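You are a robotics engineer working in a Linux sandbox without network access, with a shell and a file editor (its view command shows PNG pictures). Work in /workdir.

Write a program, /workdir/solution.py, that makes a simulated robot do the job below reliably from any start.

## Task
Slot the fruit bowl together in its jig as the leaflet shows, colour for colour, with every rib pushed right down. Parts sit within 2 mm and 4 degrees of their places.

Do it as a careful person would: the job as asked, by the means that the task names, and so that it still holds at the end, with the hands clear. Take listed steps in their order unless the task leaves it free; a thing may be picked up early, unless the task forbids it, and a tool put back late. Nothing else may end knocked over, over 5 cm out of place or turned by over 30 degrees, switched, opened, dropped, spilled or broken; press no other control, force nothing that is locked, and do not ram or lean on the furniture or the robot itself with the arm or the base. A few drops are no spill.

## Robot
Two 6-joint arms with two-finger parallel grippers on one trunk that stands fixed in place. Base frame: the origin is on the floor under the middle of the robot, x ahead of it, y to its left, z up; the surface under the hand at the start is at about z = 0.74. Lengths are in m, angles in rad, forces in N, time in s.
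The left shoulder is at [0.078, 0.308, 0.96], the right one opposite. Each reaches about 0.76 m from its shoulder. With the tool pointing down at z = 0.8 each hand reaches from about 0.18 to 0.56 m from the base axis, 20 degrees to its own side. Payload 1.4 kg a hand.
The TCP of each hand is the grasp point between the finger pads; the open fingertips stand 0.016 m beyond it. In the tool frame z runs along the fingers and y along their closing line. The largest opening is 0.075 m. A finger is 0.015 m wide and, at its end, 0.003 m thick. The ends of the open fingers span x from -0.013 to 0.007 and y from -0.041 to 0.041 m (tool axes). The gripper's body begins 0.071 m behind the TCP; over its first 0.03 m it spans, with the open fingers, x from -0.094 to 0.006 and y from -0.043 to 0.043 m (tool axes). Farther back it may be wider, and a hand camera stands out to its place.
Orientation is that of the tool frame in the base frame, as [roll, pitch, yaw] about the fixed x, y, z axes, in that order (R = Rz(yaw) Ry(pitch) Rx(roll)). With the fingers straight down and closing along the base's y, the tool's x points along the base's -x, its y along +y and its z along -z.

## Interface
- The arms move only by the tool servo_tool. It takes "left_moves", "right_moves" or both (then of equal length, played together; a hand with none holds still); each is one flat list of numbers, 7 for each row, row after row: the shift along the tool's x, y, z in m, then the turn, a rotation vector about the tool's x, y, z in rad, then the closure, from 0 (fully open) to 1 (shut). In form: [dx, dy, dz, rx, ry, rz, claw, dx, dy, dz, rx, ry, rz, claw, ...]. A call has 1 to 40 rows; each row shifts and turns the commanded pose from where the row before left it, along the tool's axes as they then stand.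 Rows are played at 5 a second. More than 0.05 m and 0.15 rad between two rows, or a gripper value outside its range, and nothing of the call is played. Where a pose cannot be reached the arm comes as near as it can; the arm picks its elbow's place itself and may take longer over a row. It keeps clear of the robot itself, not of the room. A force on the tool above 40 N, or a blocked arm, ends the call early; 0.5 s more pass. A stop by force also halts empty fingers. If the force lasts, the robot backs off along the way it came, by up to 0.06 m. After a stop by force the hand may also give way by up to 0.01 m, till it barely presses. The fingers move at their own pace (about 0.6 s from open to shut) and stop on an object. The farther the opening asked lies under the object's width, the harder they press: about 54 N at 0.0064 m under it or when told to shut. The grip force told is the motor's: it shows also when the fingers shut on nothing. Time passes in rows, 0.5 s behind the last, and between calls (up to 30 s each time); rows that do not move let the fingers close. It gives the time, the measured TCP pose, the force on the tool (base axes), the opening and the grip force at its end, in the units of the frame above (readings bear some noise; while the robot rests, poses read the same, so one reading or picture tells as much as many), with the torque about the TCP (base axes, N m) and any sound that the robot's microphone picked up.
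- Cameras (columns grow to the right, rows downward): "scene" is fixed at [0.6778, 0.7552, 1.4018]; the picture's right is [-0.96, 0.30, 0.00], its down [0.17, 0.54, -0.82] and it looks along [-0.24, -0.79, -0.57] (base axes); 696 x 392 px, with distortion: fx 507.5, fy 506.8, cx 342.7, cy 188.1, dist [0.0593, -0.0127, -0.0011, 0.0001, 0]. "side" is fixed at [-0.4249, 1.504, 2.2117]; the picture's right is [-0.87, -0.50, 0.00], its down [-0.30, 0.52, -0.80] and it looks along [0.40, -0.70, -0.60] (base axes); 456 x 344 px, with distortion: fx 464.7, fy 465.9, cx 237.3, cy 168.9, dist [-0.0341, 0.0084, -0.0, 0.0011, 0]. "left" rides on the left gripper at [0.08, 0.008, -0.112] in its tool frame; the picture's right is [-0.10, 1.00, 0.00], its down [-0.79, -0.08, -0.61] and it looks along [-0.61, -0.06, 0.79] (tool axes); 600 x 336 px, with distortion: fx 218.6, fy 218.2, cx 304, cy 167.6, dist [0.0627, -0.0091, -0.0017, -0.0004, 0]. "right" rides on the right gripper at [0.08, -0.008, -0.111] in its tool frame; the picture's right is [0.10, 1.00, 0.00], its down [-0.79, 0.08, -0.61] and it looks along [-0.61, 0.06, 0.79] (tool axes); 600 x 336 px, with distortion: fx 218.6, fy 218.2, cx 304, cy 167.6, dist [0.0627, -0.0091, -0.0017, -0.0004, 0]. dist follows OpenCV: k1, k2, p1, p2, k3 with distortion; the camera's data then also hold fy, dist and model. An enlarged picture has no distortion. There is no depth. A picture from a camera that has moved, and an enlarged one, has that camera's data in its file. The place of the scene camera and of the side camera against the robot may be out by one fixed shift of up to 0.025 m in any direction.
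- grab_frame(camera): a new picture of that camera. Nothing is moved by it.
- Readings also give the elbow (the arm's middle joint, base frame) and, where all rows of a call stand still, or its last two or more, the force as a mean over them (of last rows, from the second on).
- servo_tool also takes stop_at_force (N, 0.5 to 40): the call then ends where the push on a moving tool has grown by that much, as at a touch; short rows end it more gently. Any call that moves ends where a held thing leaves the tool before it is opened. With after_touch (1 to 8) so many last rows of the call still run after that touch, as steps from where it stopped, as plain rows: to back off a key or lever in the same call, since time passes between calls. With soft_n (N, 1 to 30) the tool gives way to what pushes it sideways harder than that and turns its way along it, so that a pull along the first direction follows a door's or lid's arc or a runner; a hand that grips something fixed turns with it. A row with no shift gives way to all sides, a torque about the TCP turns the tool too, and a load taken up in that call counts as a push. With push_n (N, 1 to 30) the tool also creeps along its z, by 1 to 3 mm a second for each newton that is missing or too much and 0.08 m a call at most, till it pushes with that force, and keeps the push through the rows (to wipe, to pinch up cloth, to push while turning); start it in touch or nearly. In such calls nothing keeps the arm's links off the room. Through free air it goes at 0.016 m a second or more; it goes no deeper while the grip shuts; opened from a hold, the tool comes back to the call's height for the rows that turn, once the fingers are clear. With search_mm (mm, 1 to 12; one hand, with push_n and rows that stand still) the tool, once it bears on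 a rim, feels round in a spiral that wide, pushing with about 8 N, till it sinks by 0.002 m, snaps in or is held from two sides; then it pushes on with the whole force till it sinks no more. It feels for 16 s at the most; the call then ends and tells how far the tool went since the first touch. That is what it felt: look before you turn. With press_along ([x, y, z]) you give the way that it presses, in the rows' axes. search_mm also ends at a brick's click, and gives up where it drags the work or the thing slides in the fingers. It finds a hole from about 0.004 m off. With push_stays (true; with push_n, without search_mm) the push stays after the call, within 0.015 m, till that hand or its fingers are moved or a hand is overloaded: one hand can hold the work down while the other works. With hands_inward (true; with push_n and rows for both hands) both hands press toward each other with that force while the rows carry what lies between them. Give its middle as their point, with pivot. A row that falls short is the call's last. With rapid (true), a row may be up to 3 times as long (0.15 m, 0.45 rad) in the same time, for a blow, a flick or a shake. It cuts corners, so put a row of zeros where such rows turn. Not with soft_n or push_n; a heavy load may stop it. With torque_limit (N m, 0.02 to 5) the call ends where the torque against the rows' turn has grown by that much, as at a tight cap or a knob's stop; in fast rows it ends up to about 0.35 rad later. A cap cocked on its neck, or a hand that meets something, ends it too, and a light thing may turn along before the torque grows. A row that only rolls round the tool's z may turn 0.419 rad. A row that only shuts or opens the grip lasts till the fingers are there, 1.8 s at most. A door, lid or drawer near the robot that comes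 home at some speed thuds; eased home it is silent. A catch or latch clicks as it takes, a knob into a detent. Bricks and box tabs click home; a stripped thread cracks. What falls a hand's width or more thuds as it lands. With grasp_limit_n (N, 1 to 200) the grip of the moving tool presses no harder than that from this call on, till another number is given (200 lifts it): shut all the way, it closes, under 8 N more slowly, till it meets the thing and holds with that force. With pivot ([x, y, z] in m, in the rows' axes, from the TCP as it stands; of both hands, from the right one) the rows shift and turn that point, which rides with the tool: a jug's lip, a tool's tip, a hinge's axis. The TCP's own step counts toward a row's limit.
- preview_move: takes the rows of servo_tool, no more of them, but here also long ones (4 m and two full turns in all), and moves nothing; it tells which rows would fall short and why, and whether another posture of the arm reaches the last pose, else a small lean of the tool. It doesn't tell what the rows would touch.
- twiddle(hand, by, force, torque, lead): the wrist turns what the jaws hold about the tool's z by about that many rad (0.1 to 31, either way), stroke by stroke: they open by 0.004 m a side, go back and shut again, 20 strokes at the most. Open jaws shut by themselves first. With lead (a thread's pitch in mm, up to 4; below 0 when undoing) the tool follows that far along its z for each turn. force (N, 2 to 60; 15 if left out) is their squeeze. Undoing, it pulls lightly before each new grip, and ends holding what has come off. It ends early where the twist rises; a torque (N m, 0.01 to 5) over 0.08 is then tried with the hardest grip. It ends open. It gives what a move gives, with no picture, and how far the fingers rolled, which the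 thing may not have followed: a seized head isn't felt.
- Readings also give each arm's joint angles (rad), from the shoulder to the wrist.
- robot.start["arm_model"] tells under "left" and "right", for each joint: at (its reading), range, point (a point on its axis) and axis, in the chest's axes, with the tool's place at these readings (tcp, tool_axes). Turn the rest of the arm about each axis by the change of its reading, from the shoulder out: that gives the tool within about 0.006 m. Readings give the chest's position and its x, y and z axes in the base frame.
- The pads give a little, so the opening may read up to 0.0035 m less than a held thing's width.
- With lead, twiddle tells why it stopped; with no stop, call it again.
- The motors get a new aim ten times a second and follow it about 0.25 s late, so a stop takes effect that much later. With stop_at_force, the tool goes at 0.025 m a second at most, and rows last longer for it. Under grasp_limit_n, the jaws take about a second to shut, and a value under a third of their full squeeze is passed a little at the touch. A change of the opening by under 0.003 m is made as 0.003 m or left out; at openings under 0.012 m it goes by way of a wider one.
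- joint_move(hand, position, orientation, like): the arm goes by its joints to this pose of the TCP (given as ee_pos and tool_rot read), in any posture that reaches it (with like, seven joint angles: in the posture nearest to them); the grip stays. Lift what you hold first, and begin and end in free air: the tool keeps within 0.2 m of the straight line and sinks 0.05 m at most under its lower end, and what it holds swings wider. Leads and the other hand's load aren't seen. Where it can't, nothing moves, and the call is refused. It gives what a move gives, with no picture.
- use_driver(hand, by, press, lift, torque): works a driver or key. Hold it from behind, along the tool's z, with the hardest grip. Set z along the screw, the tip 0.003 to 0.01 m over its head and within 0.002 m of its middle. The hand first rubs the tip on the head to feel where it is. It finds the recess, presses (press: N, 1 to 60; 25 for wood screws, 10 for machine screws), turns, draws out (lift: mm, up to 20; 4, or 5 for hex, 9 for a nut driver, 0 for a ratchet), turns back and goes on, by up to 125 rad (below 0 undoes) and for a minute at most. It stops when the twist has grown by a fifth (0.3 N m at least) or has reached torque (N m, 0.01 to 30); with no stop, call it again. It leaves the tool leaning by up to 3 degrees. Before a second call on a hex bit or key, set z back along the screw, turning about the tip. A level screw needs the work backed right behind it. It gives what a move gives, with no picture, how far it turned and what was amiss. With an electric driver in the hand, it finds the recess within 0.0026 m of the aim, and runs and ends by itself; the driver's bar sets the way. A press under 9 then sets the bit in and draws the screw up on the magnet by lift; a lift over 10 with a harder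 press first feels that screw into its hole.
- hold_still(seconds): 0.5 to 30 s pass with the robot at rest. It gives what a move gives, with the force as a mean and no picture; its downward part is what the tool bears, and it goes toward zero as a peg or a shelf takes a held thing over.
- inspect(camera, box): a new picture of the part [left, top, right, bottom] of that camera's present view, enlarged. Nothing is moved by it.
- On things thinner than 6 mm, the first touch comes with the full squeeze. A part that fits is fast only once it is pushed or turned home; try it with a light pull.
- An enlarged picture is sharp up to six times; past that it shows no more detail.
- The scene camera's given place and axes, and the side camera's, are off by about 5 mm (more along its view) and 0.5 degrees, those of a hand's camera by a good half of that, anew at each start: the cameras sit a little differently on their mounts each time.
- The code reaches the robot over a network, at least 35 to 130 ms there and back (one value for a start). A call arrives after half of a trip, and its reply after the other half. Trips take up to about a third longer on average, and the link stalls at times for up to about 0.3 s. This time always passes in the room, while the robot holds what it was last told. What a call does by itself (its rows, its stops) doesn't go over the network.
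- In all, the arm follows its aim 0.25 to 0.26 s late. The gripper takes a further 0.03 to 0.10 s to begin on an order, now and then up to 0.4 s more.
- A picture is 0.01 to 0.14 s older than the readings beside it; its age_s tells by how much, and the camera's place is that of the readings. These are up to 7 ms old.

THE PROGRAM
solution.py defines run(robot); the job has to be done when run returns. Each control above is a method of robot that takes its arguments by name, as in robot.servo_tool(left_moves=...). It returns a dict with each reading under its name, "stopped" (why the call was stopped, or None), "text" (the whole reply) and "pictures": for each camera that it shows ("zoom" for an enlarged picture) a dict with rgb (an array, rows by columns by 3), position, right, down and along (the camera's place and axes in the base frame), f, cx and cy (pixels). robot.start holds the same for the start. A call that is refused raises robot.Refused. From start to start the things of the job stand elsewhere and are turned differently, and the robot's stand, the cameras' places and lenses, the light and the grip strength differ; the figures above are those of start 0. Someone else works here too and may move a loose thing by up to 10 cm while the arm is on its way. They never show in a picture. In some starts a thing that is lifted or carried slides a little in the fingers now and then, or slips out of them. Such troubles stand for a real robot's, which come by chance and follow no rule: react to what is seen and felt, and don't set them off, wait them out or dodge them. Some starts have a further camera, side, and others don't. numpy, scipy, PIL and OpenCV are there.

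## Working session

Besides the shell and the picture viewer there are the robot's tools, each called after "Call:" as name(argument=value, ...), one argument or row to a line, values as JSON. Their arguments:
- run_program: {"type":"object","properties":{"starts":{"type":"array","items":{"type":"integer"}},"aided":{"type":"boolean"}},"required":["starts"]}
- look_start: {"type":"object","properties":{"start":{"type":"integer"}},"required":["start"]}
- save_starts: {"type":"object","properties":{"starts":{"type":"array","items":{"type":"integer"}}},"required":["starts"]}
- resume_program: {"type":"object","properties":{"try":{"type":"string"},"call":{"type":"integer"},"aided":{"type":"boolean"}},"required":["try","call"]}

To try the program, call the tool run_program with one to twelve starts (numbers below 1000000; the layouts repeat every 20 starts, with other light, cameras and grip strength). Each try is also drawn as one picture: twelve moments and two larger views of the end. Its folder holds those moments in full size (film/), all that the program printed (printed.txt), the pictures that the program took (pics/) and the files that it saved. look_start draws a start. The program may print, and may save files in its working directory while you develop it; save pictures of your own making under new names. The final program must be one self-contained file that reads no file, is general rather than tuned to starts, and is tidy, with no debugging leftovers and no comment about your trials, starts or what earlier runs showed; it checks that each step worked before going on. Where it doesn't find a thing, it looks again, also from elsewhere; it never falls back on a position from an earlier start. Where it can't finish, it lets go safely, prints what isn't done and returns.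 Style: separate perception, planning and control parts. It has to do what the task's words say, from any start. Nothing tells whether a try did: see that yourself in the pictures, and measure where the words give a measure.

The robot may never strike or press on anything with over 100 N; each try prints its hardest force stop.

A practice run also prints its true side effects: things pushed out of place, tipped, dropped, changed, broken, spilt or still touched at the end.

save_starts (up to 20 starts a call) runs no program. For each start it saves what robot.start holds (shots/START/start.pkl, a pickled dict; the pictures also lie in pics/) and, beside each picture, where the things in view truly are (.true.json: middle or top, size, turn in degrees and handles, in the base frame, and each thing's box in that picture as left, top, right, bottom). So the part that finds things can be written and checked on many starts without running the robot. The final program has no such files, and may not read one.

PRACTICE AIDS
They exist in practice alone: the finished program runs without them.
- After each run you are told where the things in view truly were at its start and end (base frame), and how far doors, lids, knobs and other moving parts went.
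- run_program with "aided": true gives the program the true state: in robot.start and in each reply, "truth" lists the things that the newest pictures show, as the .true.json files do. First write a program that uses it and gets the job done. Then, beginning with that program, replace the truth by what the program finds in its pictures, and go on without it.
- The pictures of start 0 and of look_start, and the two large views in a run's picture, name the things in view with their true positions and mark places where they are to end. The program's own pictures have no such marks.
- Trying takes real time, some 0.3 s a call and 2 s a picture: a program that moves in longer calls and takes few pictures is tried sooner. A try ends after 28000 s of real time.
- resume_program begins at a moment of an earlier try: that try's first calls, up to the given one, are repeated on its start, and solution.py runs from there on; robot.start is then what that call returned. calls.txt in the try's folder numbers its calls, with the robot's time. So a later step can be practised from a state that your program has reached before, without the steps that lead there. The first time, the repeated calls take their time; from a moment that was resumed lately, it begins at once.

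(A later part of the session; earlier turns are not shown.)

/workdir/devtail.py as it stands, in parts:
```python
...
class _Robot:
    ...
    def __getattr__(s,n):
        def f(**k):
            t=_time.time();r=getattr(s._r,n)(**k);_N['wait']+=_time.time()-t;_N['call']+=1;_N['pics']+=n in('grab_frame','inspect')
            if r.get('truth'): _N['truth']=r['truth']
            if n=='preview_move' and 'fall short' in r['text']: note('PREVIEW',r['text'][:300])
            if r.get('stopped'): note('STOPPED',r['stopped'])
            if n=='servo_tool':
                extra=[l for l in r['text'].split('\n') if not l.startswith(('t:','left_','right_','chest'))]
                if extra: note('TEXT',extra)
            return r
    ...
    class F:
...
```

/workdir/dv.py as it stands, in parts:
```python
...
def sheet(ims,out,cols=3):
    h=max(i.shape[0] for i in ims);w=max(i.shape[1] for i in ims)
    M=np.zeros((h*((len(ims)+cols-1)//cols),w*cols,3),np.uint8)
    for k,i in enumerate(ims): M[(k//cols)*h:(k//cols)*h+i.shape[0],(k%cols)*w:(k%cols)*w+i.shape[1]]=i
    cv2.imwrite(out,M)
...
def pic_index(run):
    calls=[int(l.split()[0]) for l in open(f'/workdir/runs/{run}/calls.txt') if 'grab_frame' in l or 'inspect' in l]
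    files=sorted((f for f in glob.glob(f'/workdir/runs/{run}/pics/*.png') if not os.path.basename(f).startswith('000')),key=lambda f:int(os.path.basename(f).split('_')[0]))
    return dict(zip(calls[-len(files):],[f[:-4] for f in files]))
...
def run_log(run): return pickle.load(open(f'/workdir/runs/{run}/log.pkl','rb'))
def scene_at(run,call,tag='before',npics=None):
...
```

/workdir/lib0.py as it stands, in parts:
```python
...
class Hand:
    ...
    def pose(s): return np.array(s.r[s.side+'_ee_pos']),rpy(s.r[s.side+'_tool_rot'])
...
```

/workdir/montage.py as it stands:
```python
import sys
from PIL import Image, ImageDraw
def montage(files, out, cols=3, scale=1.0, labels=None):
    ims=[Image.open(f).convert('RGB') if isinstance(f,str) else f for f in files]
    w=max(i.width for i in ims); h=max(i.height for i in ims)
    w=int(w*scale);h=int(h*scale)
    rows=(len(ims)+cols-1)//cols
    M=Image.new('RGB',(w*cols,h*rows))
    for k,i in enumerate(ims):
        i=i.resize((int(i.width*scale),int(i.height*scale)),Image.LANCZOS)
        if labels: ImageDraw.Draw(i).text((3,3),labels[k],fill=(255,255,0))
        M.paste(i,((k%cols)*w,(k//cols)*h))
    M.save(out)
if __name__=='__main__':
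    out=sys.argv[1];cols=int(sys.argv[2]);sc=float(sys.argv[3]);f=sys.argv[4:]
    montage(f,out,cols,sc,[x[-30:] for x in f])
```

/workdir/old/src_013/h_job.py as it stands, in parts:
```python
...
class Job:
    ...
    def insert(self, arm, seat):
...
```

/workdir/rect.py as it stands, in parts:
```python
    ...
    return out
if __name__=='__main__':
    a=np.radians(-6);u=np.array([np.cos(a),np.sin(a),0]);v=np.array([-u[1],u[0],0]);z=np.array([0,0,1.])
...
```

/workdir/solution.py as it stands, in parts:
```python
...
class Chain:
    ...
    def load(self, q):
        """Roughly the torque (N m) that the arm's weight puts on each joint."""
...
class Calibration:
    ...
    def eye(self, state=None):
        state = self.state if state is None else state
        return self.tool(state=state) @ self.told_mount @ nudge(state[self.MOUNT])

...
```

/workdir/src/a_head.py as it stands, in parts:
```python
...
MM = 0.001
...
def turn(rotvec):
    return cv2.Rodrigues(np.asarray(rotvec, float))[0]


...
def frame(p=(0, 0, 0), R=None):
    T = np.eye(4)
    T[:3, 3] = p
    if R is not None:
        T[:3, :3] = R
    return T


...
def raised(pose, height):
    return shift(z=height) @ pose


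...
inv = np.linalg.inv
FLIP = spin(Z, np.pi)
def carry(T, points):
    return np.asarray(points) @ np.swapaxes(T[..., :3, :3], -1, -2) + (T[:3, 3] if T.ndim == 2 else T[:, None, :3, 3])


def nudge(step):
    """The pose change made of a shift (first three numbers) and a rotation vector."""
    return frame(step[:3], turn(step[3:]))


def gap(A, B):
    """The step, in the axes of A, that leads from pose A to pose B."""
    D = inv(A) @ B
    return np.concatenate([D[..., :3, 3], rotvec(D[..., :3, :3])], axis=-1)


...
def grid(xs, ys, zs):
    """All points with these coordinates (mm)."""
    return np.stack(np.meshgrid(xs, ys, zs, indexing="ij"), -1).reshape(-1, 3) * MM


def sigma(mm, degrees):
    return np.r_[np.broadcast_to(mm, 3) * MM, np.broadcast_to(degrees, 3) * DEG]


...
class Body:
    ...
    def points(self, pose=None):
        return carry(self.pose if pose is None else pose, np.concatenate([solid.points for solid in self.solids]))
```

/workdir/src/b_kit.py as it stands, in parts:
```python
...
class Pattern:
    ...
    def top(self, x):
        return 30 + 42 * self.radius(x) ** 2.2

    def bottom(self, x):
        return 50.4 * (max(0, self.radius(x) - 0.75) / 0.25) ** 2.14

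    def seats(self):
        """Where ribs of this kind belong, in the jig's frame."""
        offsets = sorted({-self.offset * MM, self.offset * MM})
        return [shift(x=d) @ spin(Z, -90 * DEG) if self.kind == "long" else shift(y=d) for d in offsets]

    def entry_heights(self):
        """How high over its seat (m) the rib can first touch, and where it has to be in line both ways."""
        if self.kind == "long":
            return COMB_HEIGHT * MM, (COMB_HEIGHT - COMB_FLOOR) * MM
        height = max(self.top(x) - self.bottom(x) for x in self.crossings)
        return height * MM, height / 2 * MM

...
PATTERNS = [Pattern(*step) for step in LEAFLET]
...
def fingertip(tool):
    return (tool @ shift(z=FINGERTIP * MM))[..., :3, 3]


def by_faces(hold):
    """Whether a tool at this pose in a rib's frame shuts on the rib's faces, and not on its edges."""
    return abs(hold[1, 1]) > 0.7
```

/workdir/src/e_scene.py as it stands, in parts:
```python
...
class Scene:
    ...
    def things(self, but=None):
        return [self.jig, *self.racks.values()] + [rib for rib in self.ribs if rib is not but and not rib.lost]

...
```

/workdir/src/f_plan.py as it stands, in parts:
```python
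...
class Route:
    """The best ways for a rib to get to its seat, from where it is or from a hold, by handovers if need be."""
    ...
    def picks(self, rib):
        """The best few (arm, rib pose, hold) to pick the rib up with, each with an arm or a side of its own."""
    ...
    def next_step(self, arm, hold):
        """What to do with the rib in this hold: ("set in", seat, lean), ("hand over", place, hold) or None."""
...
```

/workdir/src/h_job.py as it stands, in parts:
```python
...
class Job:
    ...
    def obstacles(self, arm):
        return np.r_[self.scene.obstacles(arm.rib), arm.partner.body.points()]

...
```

View /workdir/runs/019_start120/film.png

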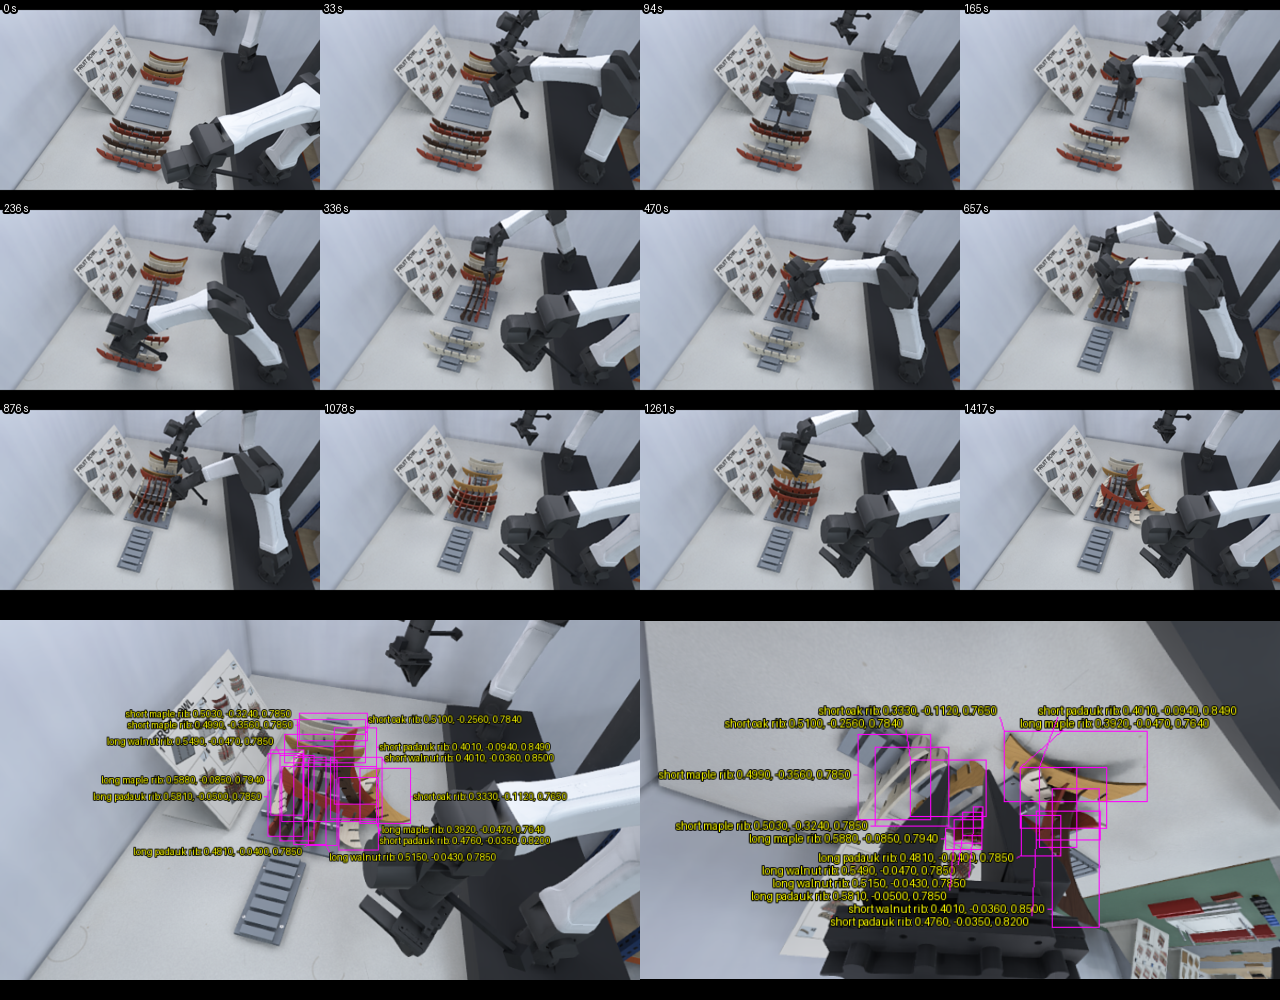

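```bash
cd /workdir && sed -i "s/if not l.startswith(('t:','left_','right_','chest'))\]/if not l.startswith(('t:','left_','right_','chest','left joints allow','right joints allow'))]/" devtail.py && cat > lg.sh <<'EOF'
#!/bin/bash
# lg.sh run from to [extra-hide-regex]
awk -v a=${2:-0} -v b=${3:-99999} '($1+0>=a && $1+0<=b) || $1+0==0' runs/$1/log.txt | grep -v "joints allow" | grep -v -E "^ *[0-9]+ +(${4:-eye|grip|settle|align|way|hunt|orient|rack|jig|presence|next step|handover|pick costs})" | sed 's/  */ /g' | cut -c1-${5:-150}
EOF
chmod +x lg.sh; ./lg.sh 019_start120 189 720 'eye|grip|settle|align|way|hunt|orient|rack|jig|next step|handover|SET|find rib' | head -75
```

```text
 189 CHECK long padauk rib [ 0.2 -0.0 0.3 0.1 0.0 0.0] sup [76.0 85.0 71.0] z [0.3, 0.2, 0.34]
 189 pick costs [ 7.4 15.5 29.2]
 189 PICK long padauk rib left [-110.5 0.0 43.5] faces True
 195 presence 0.82 [107.1 120.3] [ 0.1 -0.1 0.0 -0.3 0.0 -0.0]
 202 grasp left [ 0.2 -0.5 -0.1 0.1 0.0 0.1] width 6
 203 HAND OVER right [17.0 -0.0 22.1] [-80.0 0.0 105.0 -0.0 -0.0 -90.0]
 221 grasp right [ 0.6 -0.5 -0.0 0.0 -0.1 -0.0] width 6
 227 INJECT DROP long padauk rib [568.5 -52.1 835.9]
 231 TROUBLE the long padauk rib slipped out of the right hand
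 258 FOUND long padauk rib 0.80 [39.3 2.6 20.1] [ 0.5 0.0 -95.7]
 258 pick costs [ 3.6 22.9]
 258 PICK long padauk rib right [-17.0 0.0 22.1] faces True
 262 presence 0.62 [129.3 199.4] [-0.1 0.7 0.0 1.1 -0.0 -0.1]
 269 grasp right [ 1.1 0.2 1.6 -0.4 0.1 0.3] width 6
 304 down 0 low 0 [ 0.0 0.1 0.3 0.2 -0.1 0.1]
 309 CHECK long padauk rib [-0.3 0.1 0.0 0.1 0.1 0.0] sup [77.0 70.0 84.0 63.0] z [-0.0, 0.05, -0.03, 0.03]
 309 pick costs [0.0]
 309 PICK long maple rib left [ 0.0 0.0 28.3] faces True
 315 presence 0.84 [91.3 98.0] [ 0.3 0.0 0.0 -0.0 0.0 -0.0]
 321 grasp left [ 1.2 0.5 1.1 -0.3 -0.3 -0.0] width 6
 324 INJECT DROP long maple rib [559.5 263.5 836.0]
 328 TROUBLE the long maple rib slipped out of the left hand
 354 FOUND long maple rib 0.61 [ -3.1 312.5 0.5] [-0.5 -0.1 -7.2]
 354 pick costs [0.0]
 354 PICK long maple rib left [ 0.0 0.0 28.3] faces True
 358 presence 0.70 [ 85.7 112.9] [-0.0 0.3 0.0 -0.4 0.0 -0.4]
 363 grasp left [-0.1 0.4 -0.2 -0.2 0.1 -0.0] width 6
 379 down 0 low 0 [-0.0 -0.1 0.1 0.0 -0.0 -0.0]
 384 CHECK long maple rib [-0.1 -0.1 0.3 -0.2 0.0 -0.0] sup [85.0 70.0 79.0 81.0 71.0] z [0.25, 0.16, 0.36, 0.09, 0.34]
 384 pick costs [10.6]
 384 PICK long maple rib left [-42.5 0.0 29.5] faces True
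 390 presence 0.69 [ 93.3 125.2] [ 0.6 0.2 0.1 0.1 0.1 -0.0]
 395 grasp left [ 0.8 0.4 0.6 0.0 -0.2 0.1] width 6
 396 HAND OVER right [51.0 -0.0 36.3] [-80.0 0.0 105.0 -0.0 -0.0 -90.0]
 414 grasp right [-0.1 -0.7 -0.5 0.1 0.0 0.0] width 6
 461 down 0 low 5 [ 1.1 1.0 7.8 3.9 -0.2 -0.2]
 466 CHECK long maple rib [ 0.1 0.1 -0.5 -0.9 -0.0 0.0] sup [78.0 74.0 82.0 77.0 77.0 66.0] z [-0.0 0.0 0.0 -0.0 0.2 -0.5]
 466 pick costs [7.8]
 466 PICK short walnut rib right [-102.0 0.0 43.3] faces True
 472 presence 0.50 [ 80.1 148.8] [ 0.1 -0.4 0.0 0.3 0.0 0.1]
 477 grasp right [ 0.7 -0.6 0.1 -0.1 0.2 0.2] width 6
 480 INJECT DROP short walnut rib [ 494.4 -297.7 779.9]
 484 TROUBLE the short walnut rib slipped out of the right hand
 507 FOUND short walnut rib 0.45 [ -9.6 -249.5 14.7] [-44.2 -9.5 -3.0]
 507 pick costs [25.2]
 507 PICK short walnut rib right [102.0 0.0 41.2] faces True
 511 presence 0.74 [58.5 68.6] [-0.1 0.1 -0.0 0.7 0.0 0.3]
 518 grasp right [ 1.6 0.0 0.2 -0.0 0.5 -0.3] width 6
 519 HAND OVER left [-102.0 0.0 37.3] [-80.0 0.0 105.0 14.4 -5.2 -39.8]
 539 grasp left [ 1.0 -0.1 0.3 0.4 0.5 0.5] width 6
 574 down 0 low 0 [-0.4 0.2 0.4 -0.1 0.1 -0.2]
 579 CHECK short walnut rib [-0.3 -0.5 0.3 -0.5 0.0 -0.3] sup [85.0 68.0 81.0 77.0 88.0 81.0 63.0] z [0.3 0.2 0.4 0.2 0.4 0.3 0.3]
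 579 pick costs [6.9]
 579 PICK short padauk rib right [-34.0 0.0 19.6] faces True
 585 presence 0.58 [121.8 200.6] [ 0.1 0.2 0.0 0.5 -0.0 -0.0]
 590 grasp right [ 0.7 -1.1 0.2 0.1 -0.2 0.0] width 6
 610 down 0 low 2 [ 0.3 -0.2 1.6 -0.1 -0.0 0.0]
 615 CHECK short padauk rib [-0.0 -0.1 0.1 0.5 0.0 -0.0] sup [82.0 63.0 78.0 78.0 74.0 82.0 68.0 67.0] z [ 0.1 -0.1 0.2 -0.1 0.3 -0.0 0.2 0.1]
 615 pick costs [ 8.0 13.2]
 615 PICK short padauk rib right [-34.0 0.0 19.6] faces True
 621 presence 0.43 [113.7 254.0] [ 0.1 -0.4 0.0 -0.5 0.0 -0.1]
 627 grasp right [ 1.0 1.2 1.2 -0.2 0.2 0.0] width 6
 657 down 0 low 5 [-0.2 -0.4 5.5 -0.3 0.1 0.1]
 662 CHECK short padauk rib [-0.0 0.3 0.4 0.5 -0.0 -0.0] sup [80.0 60.0 79.0 74.0 73.0 79.0 66.0 84.0 67.0] z [0.2 0.1 0.2 0.1 0.3 0.3 0.5 0.5 0.4]
 662 pick costs [7.6]
 662 PICK short oak rib right [ 0.0 0.0 24.6] faces True
 668 presence 0.51 [116.6 220.0] [ 0.0 -0.2 0.0 0.3 0.0 -0.0]
 674 grasp right [ 0.2 -0.1 0.7 -0.0 -0.1 0.0] width 6
 677 INJECT DROP short oak rib [ 521.4 -118.5 852.1]
 681 TROUBLE the short oak rib slipped out of the right hand
 707 FOUND short oak rib 0.72 [ -0.8 -68.5 33.9] [ -1.1 -5.4 173.9]
 707 pick costs [ 6.9 11.4]
 707 PICK short oak rib right [ 0.0 0.0 24.6] faces True
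 711 presence 0.56 [ 89.6 150.5] [-0.0 -0.4 0.0 0.8 0.0 0.5]
```

```bash
cd /workdir && ./lg.sh 019_start120 707 750 'settle|way' | head -30; ls runs/019_start120/look07[1-9]* | head; python3 montage.py m1.png 2 0.75 $(ls runs/019_start120/look07[01]*.jpg | tail -4)
```

```text
 707 eye right [ 0.6 0.5 -0.3 0.1 -0.1 0.0] sup 0.62
 707 FOUND short oak rib 0.72 [ -0.8 -68.5 33.9] [ -1.1 -5.4 173.9]
 707 pick costs [ 6.9 11.4]
 707 PICK short oak rib right [ 0.0 0.0 24.6] faces True
 711 eye right [-0.0 0.8 -0.1 0.3 0.1 0.1] sup 0.67
 711 presence 0.56 [ 89.6 150.5] [-0.0 -0.4 0.0 0.8 0.0 0.5]
 716 eye right [-0.5 0.4 0.3 0.2 -0.1 -0.0] sup 0.65
 720 eye right [-0.1 0.4 0.0 0.2 -0.0 -0.0] sup 0.63
 721 grasp right [ 0.3 -0.5 1.0 -0.2 0.3 0.2] width 6
 722 next step 5.9 right [-0.0 -0.0 23.5]
 722 SET IN lean 0.0 [ 42.9 84.0 128.6 67.6 176.7 44.3]
 728 orient left [0.38, 0.17, 0.15, 0.24] [ 0.1 0.1 0.0 0.0 -0.0 -0.0]
 728 TROUBLE the pictures don't show what was expected
 731 next step 5.9 right [-0.0 -0.0 23.5]
 731 SET IN lean 0.0 [ 42.5 84.0 128.6 67.7 176.8 44.1]
 737 orient left [0.35, 0.17, 0.1, 0.1] [-0.2 -0.0 0.0 -0.0 0.0 0.0]
 737 TROUBLE the pictures don't show what was expected
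 740 next step 5.9 right [-0.0 -0.0 23.5]
 740 SET IN lean 0.0 [ 42.6 84.0 128.6 67.7 176.8 44.1]
 746 orient left [0.35, 0.17, 0.11, 0.11] [-0.2 -0.1 -0.0 -0.0 0.0 0.0]
 746 TROUBLE the pictures don't show what was expected
 749 next step 5.9 right [-0.0 -0.0 23.5]
 749 SET IN lean 0.0 [ 42.6 84.0 128.6 67.8 176.8 44.2]
runs/019_start120/look0711.jpg
runs/019_start120/look0716.jpg
runs/019_start120/look0720.jpg
```

```bash
cd /workdir && python3 - <<'EOF'
import sys;sys.path.insert(0,'/workdir')
from dv import *
idx=pic_index('019_start120')
ims=[cv2.imread(idx[c]+'.png') for c in sorted(idx) if 700<c<729]
print([c for c in sorted(idx) if 700<c<729])
ims=[cv2.resize(i,(600,336)) for i in ims]
sheet([ims[k] for k in (0,1,4,5,6)],'m1.png',3)
p=PATTERNS[5];print(p.entry_heights(),[(round(p.top(x),1),round(p.bottom(x),1)) for x in p.crossings])
st,log=run_log('019_start120')
for e in log:
    if e['tag']=='play' and 718<e['call']<727: print(e['call'],e['side'],e['F'],e['w'])
EOF
```

```text
[702, 707, 711, 716, 720, 727, 728]
(np.float64(0.0528378505918421), np.float64(0.02641892529592105)) [(np.float64(52.9), np.float64(0.0)), (np.float64(42.1), 0.0), (np.float64(38.7), 0.0), (np.float64(38.7), 0.0), (np.float64(42.1), 0.0), (np.float64(52.9), np.float64(0.0))]
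719 right [0.4, 0.1, 0.1] 20
721 right [0.7, -1.3, 0.3] 6
722 right [-0.9, 0.0, -3.3] 6
724 right [-3.2, -0.8, -2.1] 6
726 left [-2.3, 2.2, -0.6] 75
```

View /workdir/m1.png

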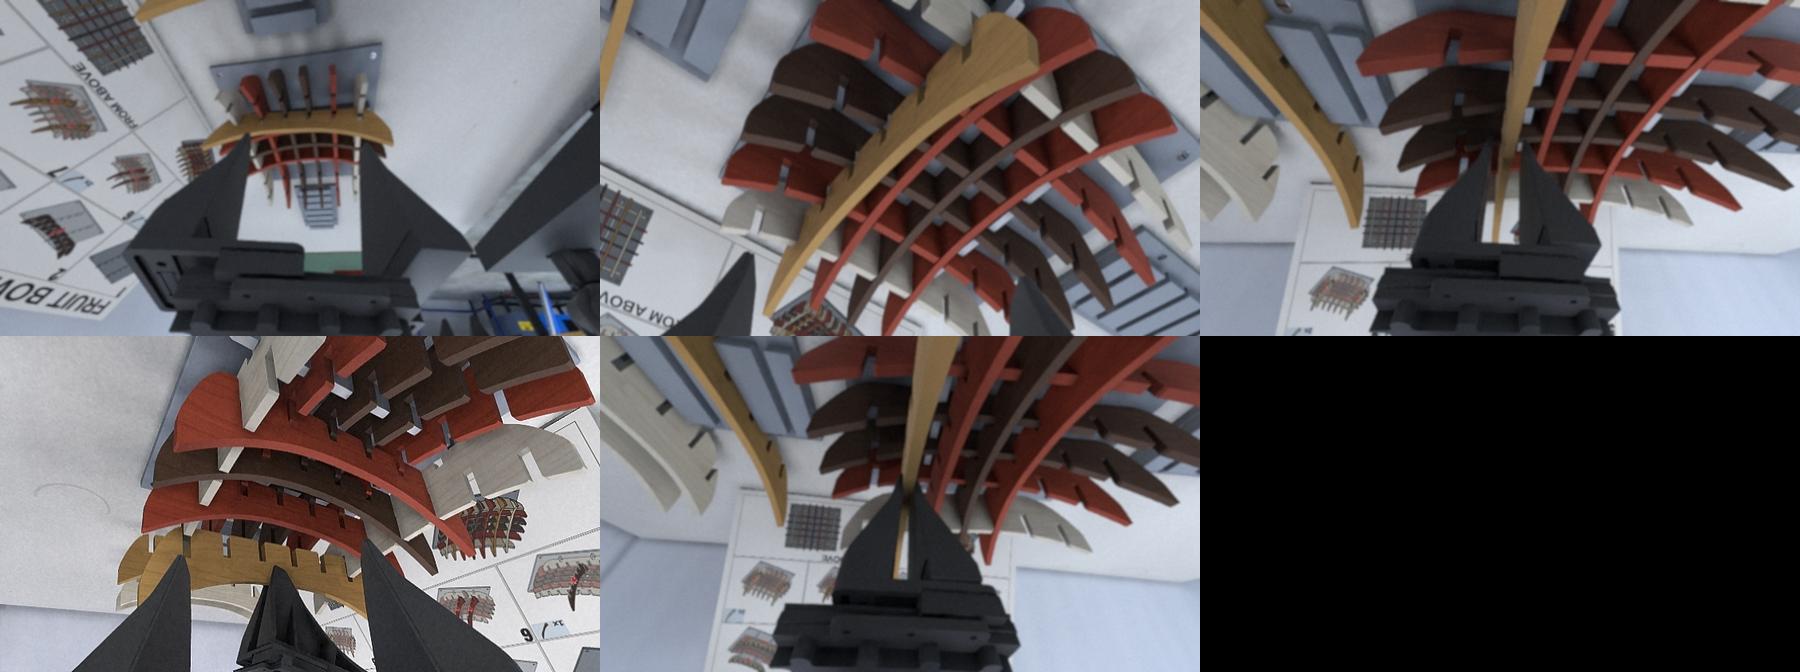

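```bash
cd /workdir && python3 - <<'EOF'
import sys;sys.path.insert(0,'/workdir')
from dv import *
idx=pic_index('019_start126')
cs=[c for c in sorted(idx) if 104<c<132];print(cs)
ims=[cv2.resize(cv2.imread(idx[c]+'.png'),(600,336)) for c in cs]
sheet([ims[k] for k in (0,-2,-1)],'m1.png',3)
EOF
```

```text
[112, 115, 118, 124, 129]
```

View /workdir/m1.png

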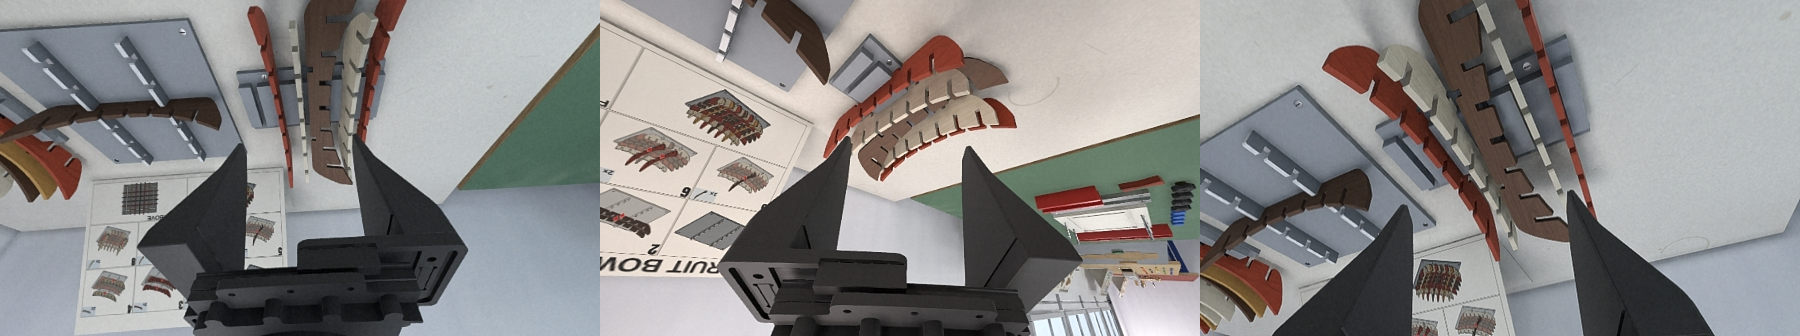

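```bash
cd /workdir && cat > dropsim.py <<'EOF'
# offline: my own rough rigid-body drop model, to get plausible landing poses for testing the planner
import sys;sys.path.insert(0,'/workdir')
from dv import *
import dv
dv.note=lambda *a:None
from scipy.ndimage import distance_transform_edt as edt, map_coordinates
def stage(run,k):
    st,log=run_log(run);c=[e['call'] for e in log if e['tag']=='mark'][0]
    S,_,_=scene_at(run,c,'mark');n=0
    for p in PATTERNS:
        for seat in p.seats():
            seat=S.jig.pose@seat;rib=next(r for r in S.ribs if r.pattern is p and r not in S.seats)
            if n==k: return S,rib,seat
            rib.pose=seat;S.seats[rib]=seat;n+=1
def inside(solid,P):
    n=len(solid.corners)//2;c=solid.corners
    o=c[0];ny=c[n]-c[0];t=np.linalg.norm(ny);ny=ny/t
    xy=c[:n][:,[0,2]];lo=xy.min(0)-.001;im=np.zeros(((xy.max(0)-lo)/.00025+4).astype(int)[::-1],np.uint8)
    cv2.fillPoly(im,[((xy-lo)/.00025).round().astype(np.int32)],1)
    d=(P-o)@ny;ok=(d>=0)&(d<=t);ij=((P[:,[0,2]]-lo)/.00025).round().astype(int)
    ok&=(ij>=0).all(1)&(ij<im.shape[::-1]).all(1);r=np.zeros(len(P),bool);r[ok]=im[ij[ok,1],ij[ok,0]]>0;return r
H=.001
def field(S,rib):
    ax=[np.arange(-.26,.22,H),np.arange(-.46,.46,H),np.arange(-.0125,.1,H)];occ=np.zeros([len(a) for a in ax],bool);occ[:,:,ax[2]<-.008]=True
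    for b in S.things(rib):
        T=inv(S.jig.pose)@b.pose
        for s in b.solids:
            c=carry(T,s.corners);sl=tuple(slice(*np.searchsorted(a,[l,h])) for a,l,h in zip(ax,c.min(0),c.max(0)))
            G=np.stack(np.meshgrid(*[a[x] for a,x in zip(ax,sl)],indexing='ij'),-1)
            occ[sl]|=inside(s,carry(inv(T),G.reshape(-1,3))).reshape(G.shape[:3])
    return np.array([a[0] for a in ax]),np.where(occ,0.5-edt(occ),0.5).astype(np.float32)*H
def drop(lo,F,p,T,v,rng):
    G=grid(np.arange(-140,141,4),[0],np.arange(1,75,4));G=G[inside(p.solid,G)];com=G.mean(0);m=.025
    I=m*(np.eye(3)*((G-com)**2).sum(1).mean()-np.cov((G-com).T)+np.diag([3e-6,0,3e-6]));Ii=inv(I)
    P=np.r_[G+Y*.003,G-Y*.003,p.solid.points[::2]]-com;P=P*(1,.8,1)
    R=T[:3,:3].copy();x=carry(T,com);w=rng.normal(0,1.5,3)*(2,1,.3);dt=4e-4;sh=np.array(F.shape)-2;still=0
    for it in range(3500):
        r=P@R.T;g=(r+x-lo)/H;i=np.clip(g.round().astype(int),1,sh);near=F[i[:,0],i[:,1],i[:,2]]<0
        f=np.array([0,0,-9.81*m]);tq=np.zeros(3)
        if near.any():
            k=np.flatnonzero(near);k=k[::len(k)//40+1];g=np.clip(g[k],1,sh);r=r[k]
            E=np.r_[np.zeros((1,3)),np.eye(3),-np.eye(3)]*.7
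            d=map_coordinates(F,(g[None]+E[:,None]).reshape(-1,3).T,order=1).reshape(7,-1);n=(d[1:4]-d[4:]).T;n/=np.linalg.norm(n,axis=1)[:,None]+1e-12
            u=v+np.cross(w,r);un=(u*n).sum(1);N=np.maximum(0,(-d[0]*4000-un*7)*(d[0]<0))/max(1,len(k)/2)
            ut=u-un[:,None]*n;fc=n*N[:,None]-ut*np.minimum(.45*N/(np.linalg.norm(ut,axis=1)+1e-6),6/len(k))[:,None]
            f+=fc.sum(0);tq+=np.cross(r,fc).sum(0)
        v=v+f/m*dt;w=(w+R@Ii@R.T@tq*dt)*.999;x=x+v*dt;R=turn(w*dt)@R
        still=still+1 if np.linalg.norm(v)<.02 and np.linalg.norm(w)<.5 else 0
        if still>250: break
    return frame(x-R@com,R)
if __name__=='__main__':
    out=[];rng=np.random.default_rng(int(sys.argv[1]))
    for k in map(int,sys.argv[2:]):
        S,rib,seat=stage('015_start103',k);lo,F=field(S,rib);p=rib.pattern;J=inv(S.jig.pose)
        a=J@rib.pose;b=J@seat;b=b if b[:3,0]@a[:3,0]>-.5 else b@FLIP
        for n in range(12):
            s=[0,0,rng.uniform(0,.12),rng.uniform(0,1)][n%4];T=a@nudge(gap(a,b)*s)
            z=rng.uniform(.02,.085) if s==0 else rng.uniform(.07,.1)
            T=raised(T,z)@nudge(rng.normal(0,1,6)*sigma(2,(1,4,1)));d=(b-a)[:3,3]
            v=Z*.05 if s==0 else d/np.linalg.norm(d)*.1*min(1,4*s*(1-s)*2)
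            E=drop(lo,F,p,T,v,rng);out.append((k,s,E));print(k,round(s,2),(E[:3,3]/MM).round(),Rotation.from_matrix(E[:3,:3]).as_euler('xyz',degrees=True).round(),flush=True)
    pickle.dump(out,open(f'/workdir/drops{sys.argv[1]}.pkl','wb'))
EOF
export OMP_NUM_THREADS=1; free -g | head -2; (time python3 dropsim.py 0 0 1 2 3 4 5 > /tmp/d0.txt 2>&1) 2>&1 | grep real & python3 dropsim.py 1 6 7 8 9 10 11 > /tmp/d1.txt 2>&1; wait; head -14 /tmp/d0.txt; head -14 /tmp/d1.txt
```

```text
               total        used        free      shared  buff/cache   available
Mem:               3           0           3           0           0           3
real	1m12.803s
0 0 [  1. 275.  11.] [-33.  -0.   0.]
0 0 [  1. 306.  23.] [114.  -0.   1.]
0 0.07 [ -6. 284.  27.] [ 62. -18. -17.]
0 0.89 [-13.  25.  22.] [-90.  -0. -70.]
0 0 [  0. 283.   1.] [26. -0. -0.]
0 0 [ -1. 275.  11.] [-34.  -0.  -0.]
0 0.05 [  2. 269.  13.] [15.  0.  0.]
0 0.73 [-13.  76.  17.] [ 84. -11. -64.]
0 0 [  2. 275.  12.] [-34.   3.   1.]
0 0 [ -1. 275.  11.] [-34.  -0.  -0.]
0 0.04 [ -4. 284.  21.] [ 54. -15.  -5.]
0 0.29 [ -2. 183.  32.] [ 82.  15. -30.]
1 0 [  2. 183.   1.] [-23.  -0.  -0.]
1 0 [ -1. 178.  11.] [-30.  -1.   0.]bash:  5111 Killed                     python3 dropsim.py 1 6 7 8 9 10 11 > /tmp/d1.txt 2>&1
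```

```bash
cd /workdir && export OMP_NUM_THREADS=1; python3 dropsim.py 1 6 7 8 9 10 11 > /tmp/d1.txt 2>&1; awk 'NR%3==0' /tmp/d1.txt | paste - - | cut -c1-120
cat > /tmp/resc.py <<'EOF'
import sys;sys.path.insert(0,'/workdir')
from dropsim import *
run=sys.argv[2] if len(sys.argv)>2 else '015_start103';full=len(sys.argv)>3
D=pickle.load(open(f'/workdir/drops{sys.argv[1]}.pkl','rb'));last=None;bad=0;t=time.time();kinds=dict(std=0,face=0,edge=0)
for n,(k,s,E) in enumerate(D):
    if k!=last: S,rib,seat=stage(run,k);R=Route(S.hands,rib.pattern,seat,S.jig,S.obstacles(rib));last=k
    rib.pose=S.jig.pose@E;ch=R.picks(rib)
    tag=f'{n} {k} {(E[:3,3]/MM).round()} {Rotation.from_matrix(E[:3,:3]).as_euler("xyz",degrees=True).round()}'
    if not ch: print('NO PICK',tag,flush=True);bad+=1;continue
    arm,pose,hold=ch[0];kind='std' if (np.abs(R.holds-hold).sum((1,2))<1e-9).any() else 'face' if by_faces(hold) else 'edge';kinds[kind]+=1
    if full and kind!='std':
        h=hold;a=arm;chain=[]
        for _ in range(4):
            st=R.next_step(a,h);chain.append(st and st[0][0])
            if not st or st[0]=='set in': break
            a,h=a.partner,st[2]
        if chain[-1]!='s': print('NO ROUTE',tag,kind,arm.side,(fingertip(hold)/MM).round(),hold[:3,2].round(1),chain,flush=True)
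print('bad',bad,'of',len(D),kinds,round(time.time()-t))
EOF
python3 /tmp/resc.py 0 > /tmp/r0.txt 2>&1 & python3 /tmp/resc.py 1 > /tmp/r1.txt 2>&1; wait; cat /tmp/r0.txt /tmp/r1.txt
```

```text
6 0.12 [ -15. -206.   16.] [-33. -14.   6.]	6 0 [ -14. -248.    1.] [25. -0.  0.]
6 0 [   2. -244.   14.] [36.  6. -0.]	6 0.79 [ -1. -23.  49.] [81. -0. -0.]
7 0.04 [ -11. -387.   20.] [112.   0. -10.]	7 0 [   4. -383.   12.] [-33.   3.  -1.]
7 0 [  -1. -390.   17.] [109.   0.  -3.]	7 0.63 [  -3. -135.   -6.] [41. -0.  0.]
8 0.07 [  -3. -167.   16.] [-102.   -1.    5.]	8 0 [   3. -184.    1.] [20.  0.  0.]
8 0 [   1. -187.    1.] [-20.   0.  -0.]	8 0.26 [  -0. -120.   43.] [-53.  -1.  -0.]
9 0.05 [   5. -330.   14.] [90. -0. -0.]	9 0 [   2. -364.   26.] [-79.  19.  -2.]
9 0 [  -3. -359.   14.] [ 90.  -0. -22.]	9 0.87 [ -0. -78.  39.] [44.  0.  0.]
10 0.08 [   9. -187.    1.] [-22.   0.  -0.]	10 0 [   2. -213.   15.] [90.  0. -4.]
10 0 [   2. -213.   19.] [70. 16.  1.]	10 0.08 [   8. -186.   16.] [-63.  14.  -5.]
11 0.11 [   5. -263.   14.] [-90.  -0.  16.]	11 0 [   2. -317.   14.] [90.  0. 30.]
11 0 [  -3. -318.   14.] [-34.  -7.   3.]	11 0.34 [  -6. -227.   14.] [-90.  -0.  25.]
NO PICK 0 0 [  1. 275.  11.] [-33.  -0.   0.]
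NO PICK 1 0 [  1. 306.  23.] [114.  -0.   1.]
NO PICK 4 0 [  0. 283.   1.] [26. -0. -0.]
NO PICK 5 0 [ -1. 275.  11.] [-34.  -0.  -0.]
NO PICK 6 0 [  2. 269.  13.] [15.  0.  0.]
NO PICK 8 0 [  2. 275.  12.] [-34.   3.   1.]
NO PICK 9 0 [ -1. 275.  11.] [-34.  -0.  -0.]
NO PICK 10 0 [ -4. 284.  21.] [ 54. -15.  -5.]
NO PICK 12 1 [  2. 183.   1.] [-23.  -0.  -0.]
NO PICK 20 1 [  0. 202.  14.] [90. -0. -2.]
NO PICK 24 2 [  3. 347.   1.] [26.  0.  0.]
NO PICK 40 3 [ -1. 215.   1.] [-24.   0.  -0.]
NO PICK 41 3 [ -3. 214.   1.] [-27.  -0.  -0.]
NO PICK 42 3 [  6. 180.  20.] [108.   1.   1.]
NO PICK 44 3 [ -6. 214.   1.] [-26.  -0.   0.]
NO PICK 50 4 [-14. 305.  20.] [ 77. -16.  -1.]
NO PICK 53 4 [  5. 324.  14.] [90.  0.  3.]
NO PICK 70 5 [ 22. 196.  15.] [90.  0.  6.]
bad 18 of 72 {'std': 8, 'face': 0, 'edge': 46} 131
NO PICK 0 6 [  -3. -244.   13.] [34. -4.  1.]
NO PICK 1 6 [  -1. -251.    1.] [-19.   0.   0.]
NO PICK 4 6 [   9. -251.    1.] [-19.   0.  -0.]
NO PICK 8 6 [   2. -244.   14.] [36.  6. -0.]
NO PICK 9 6 [   2. -248.    1.] [25.  0. -0.]
NO PICK 10 6 [   4. -195.   13.] [16.  0. -0.]
NO PICK 18 7 [  -2. -379.    1.] [-20.   0.   0.]
NO PICK 22 7 [   5. -340.   13.] [-22.   1.   0.]
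NO PICK 23 7 [  -3. -135.   -6.] [41. -0.  0.]
NO PICK 24 8 [  -0. -184.    1.] [20.  0. -0.]
NO PICK 25 8 [ -11. -184.    1.] [18. -0. -0.]
NO PICK 26 8 [  -3. -167.   16.] [-102.   -1.    5.]
NO PICK 29 8 [   3. -184.    1.] [20.  0.  0.]
NO PICK 30 8 [  -3. -131.   -6.] [77.  0.  0.]
NO PICK 33 8 [  -1. -177.   19.] [-105.   -1.   10.]
NO PICK 34 8 [ -11. -155.   18.] [ 75. -14.   3.]
NO PICK 38 9 [   5. -330.   14.] [90. -0. -0.]
NO PICK 43 9 [  -0. -277.   31.] [-122.   -0.   -0.]
NO PICK 45 9 [  -3. -347.    1.] [-23.   0.   0.]
NO PICK 46 9 [   3. -347.    1.] [-22.   0.  -0.]
NO PICK 60 11 [   0. -319.   12.] [-30.  -1.   1.]
NO PICK 61 11 [  -2. -334.   14.] [-43.  -0.  -0.]
NO PICK 62 11 [   5. -263.   14.] [-90.  -0.  16.]
NO PICK 69 11 [   4. -334.   14.] [-44.   0.   0.]
bad 24 of 72 {'std': 16, 'face': 1, 'edge': 31} 186
```

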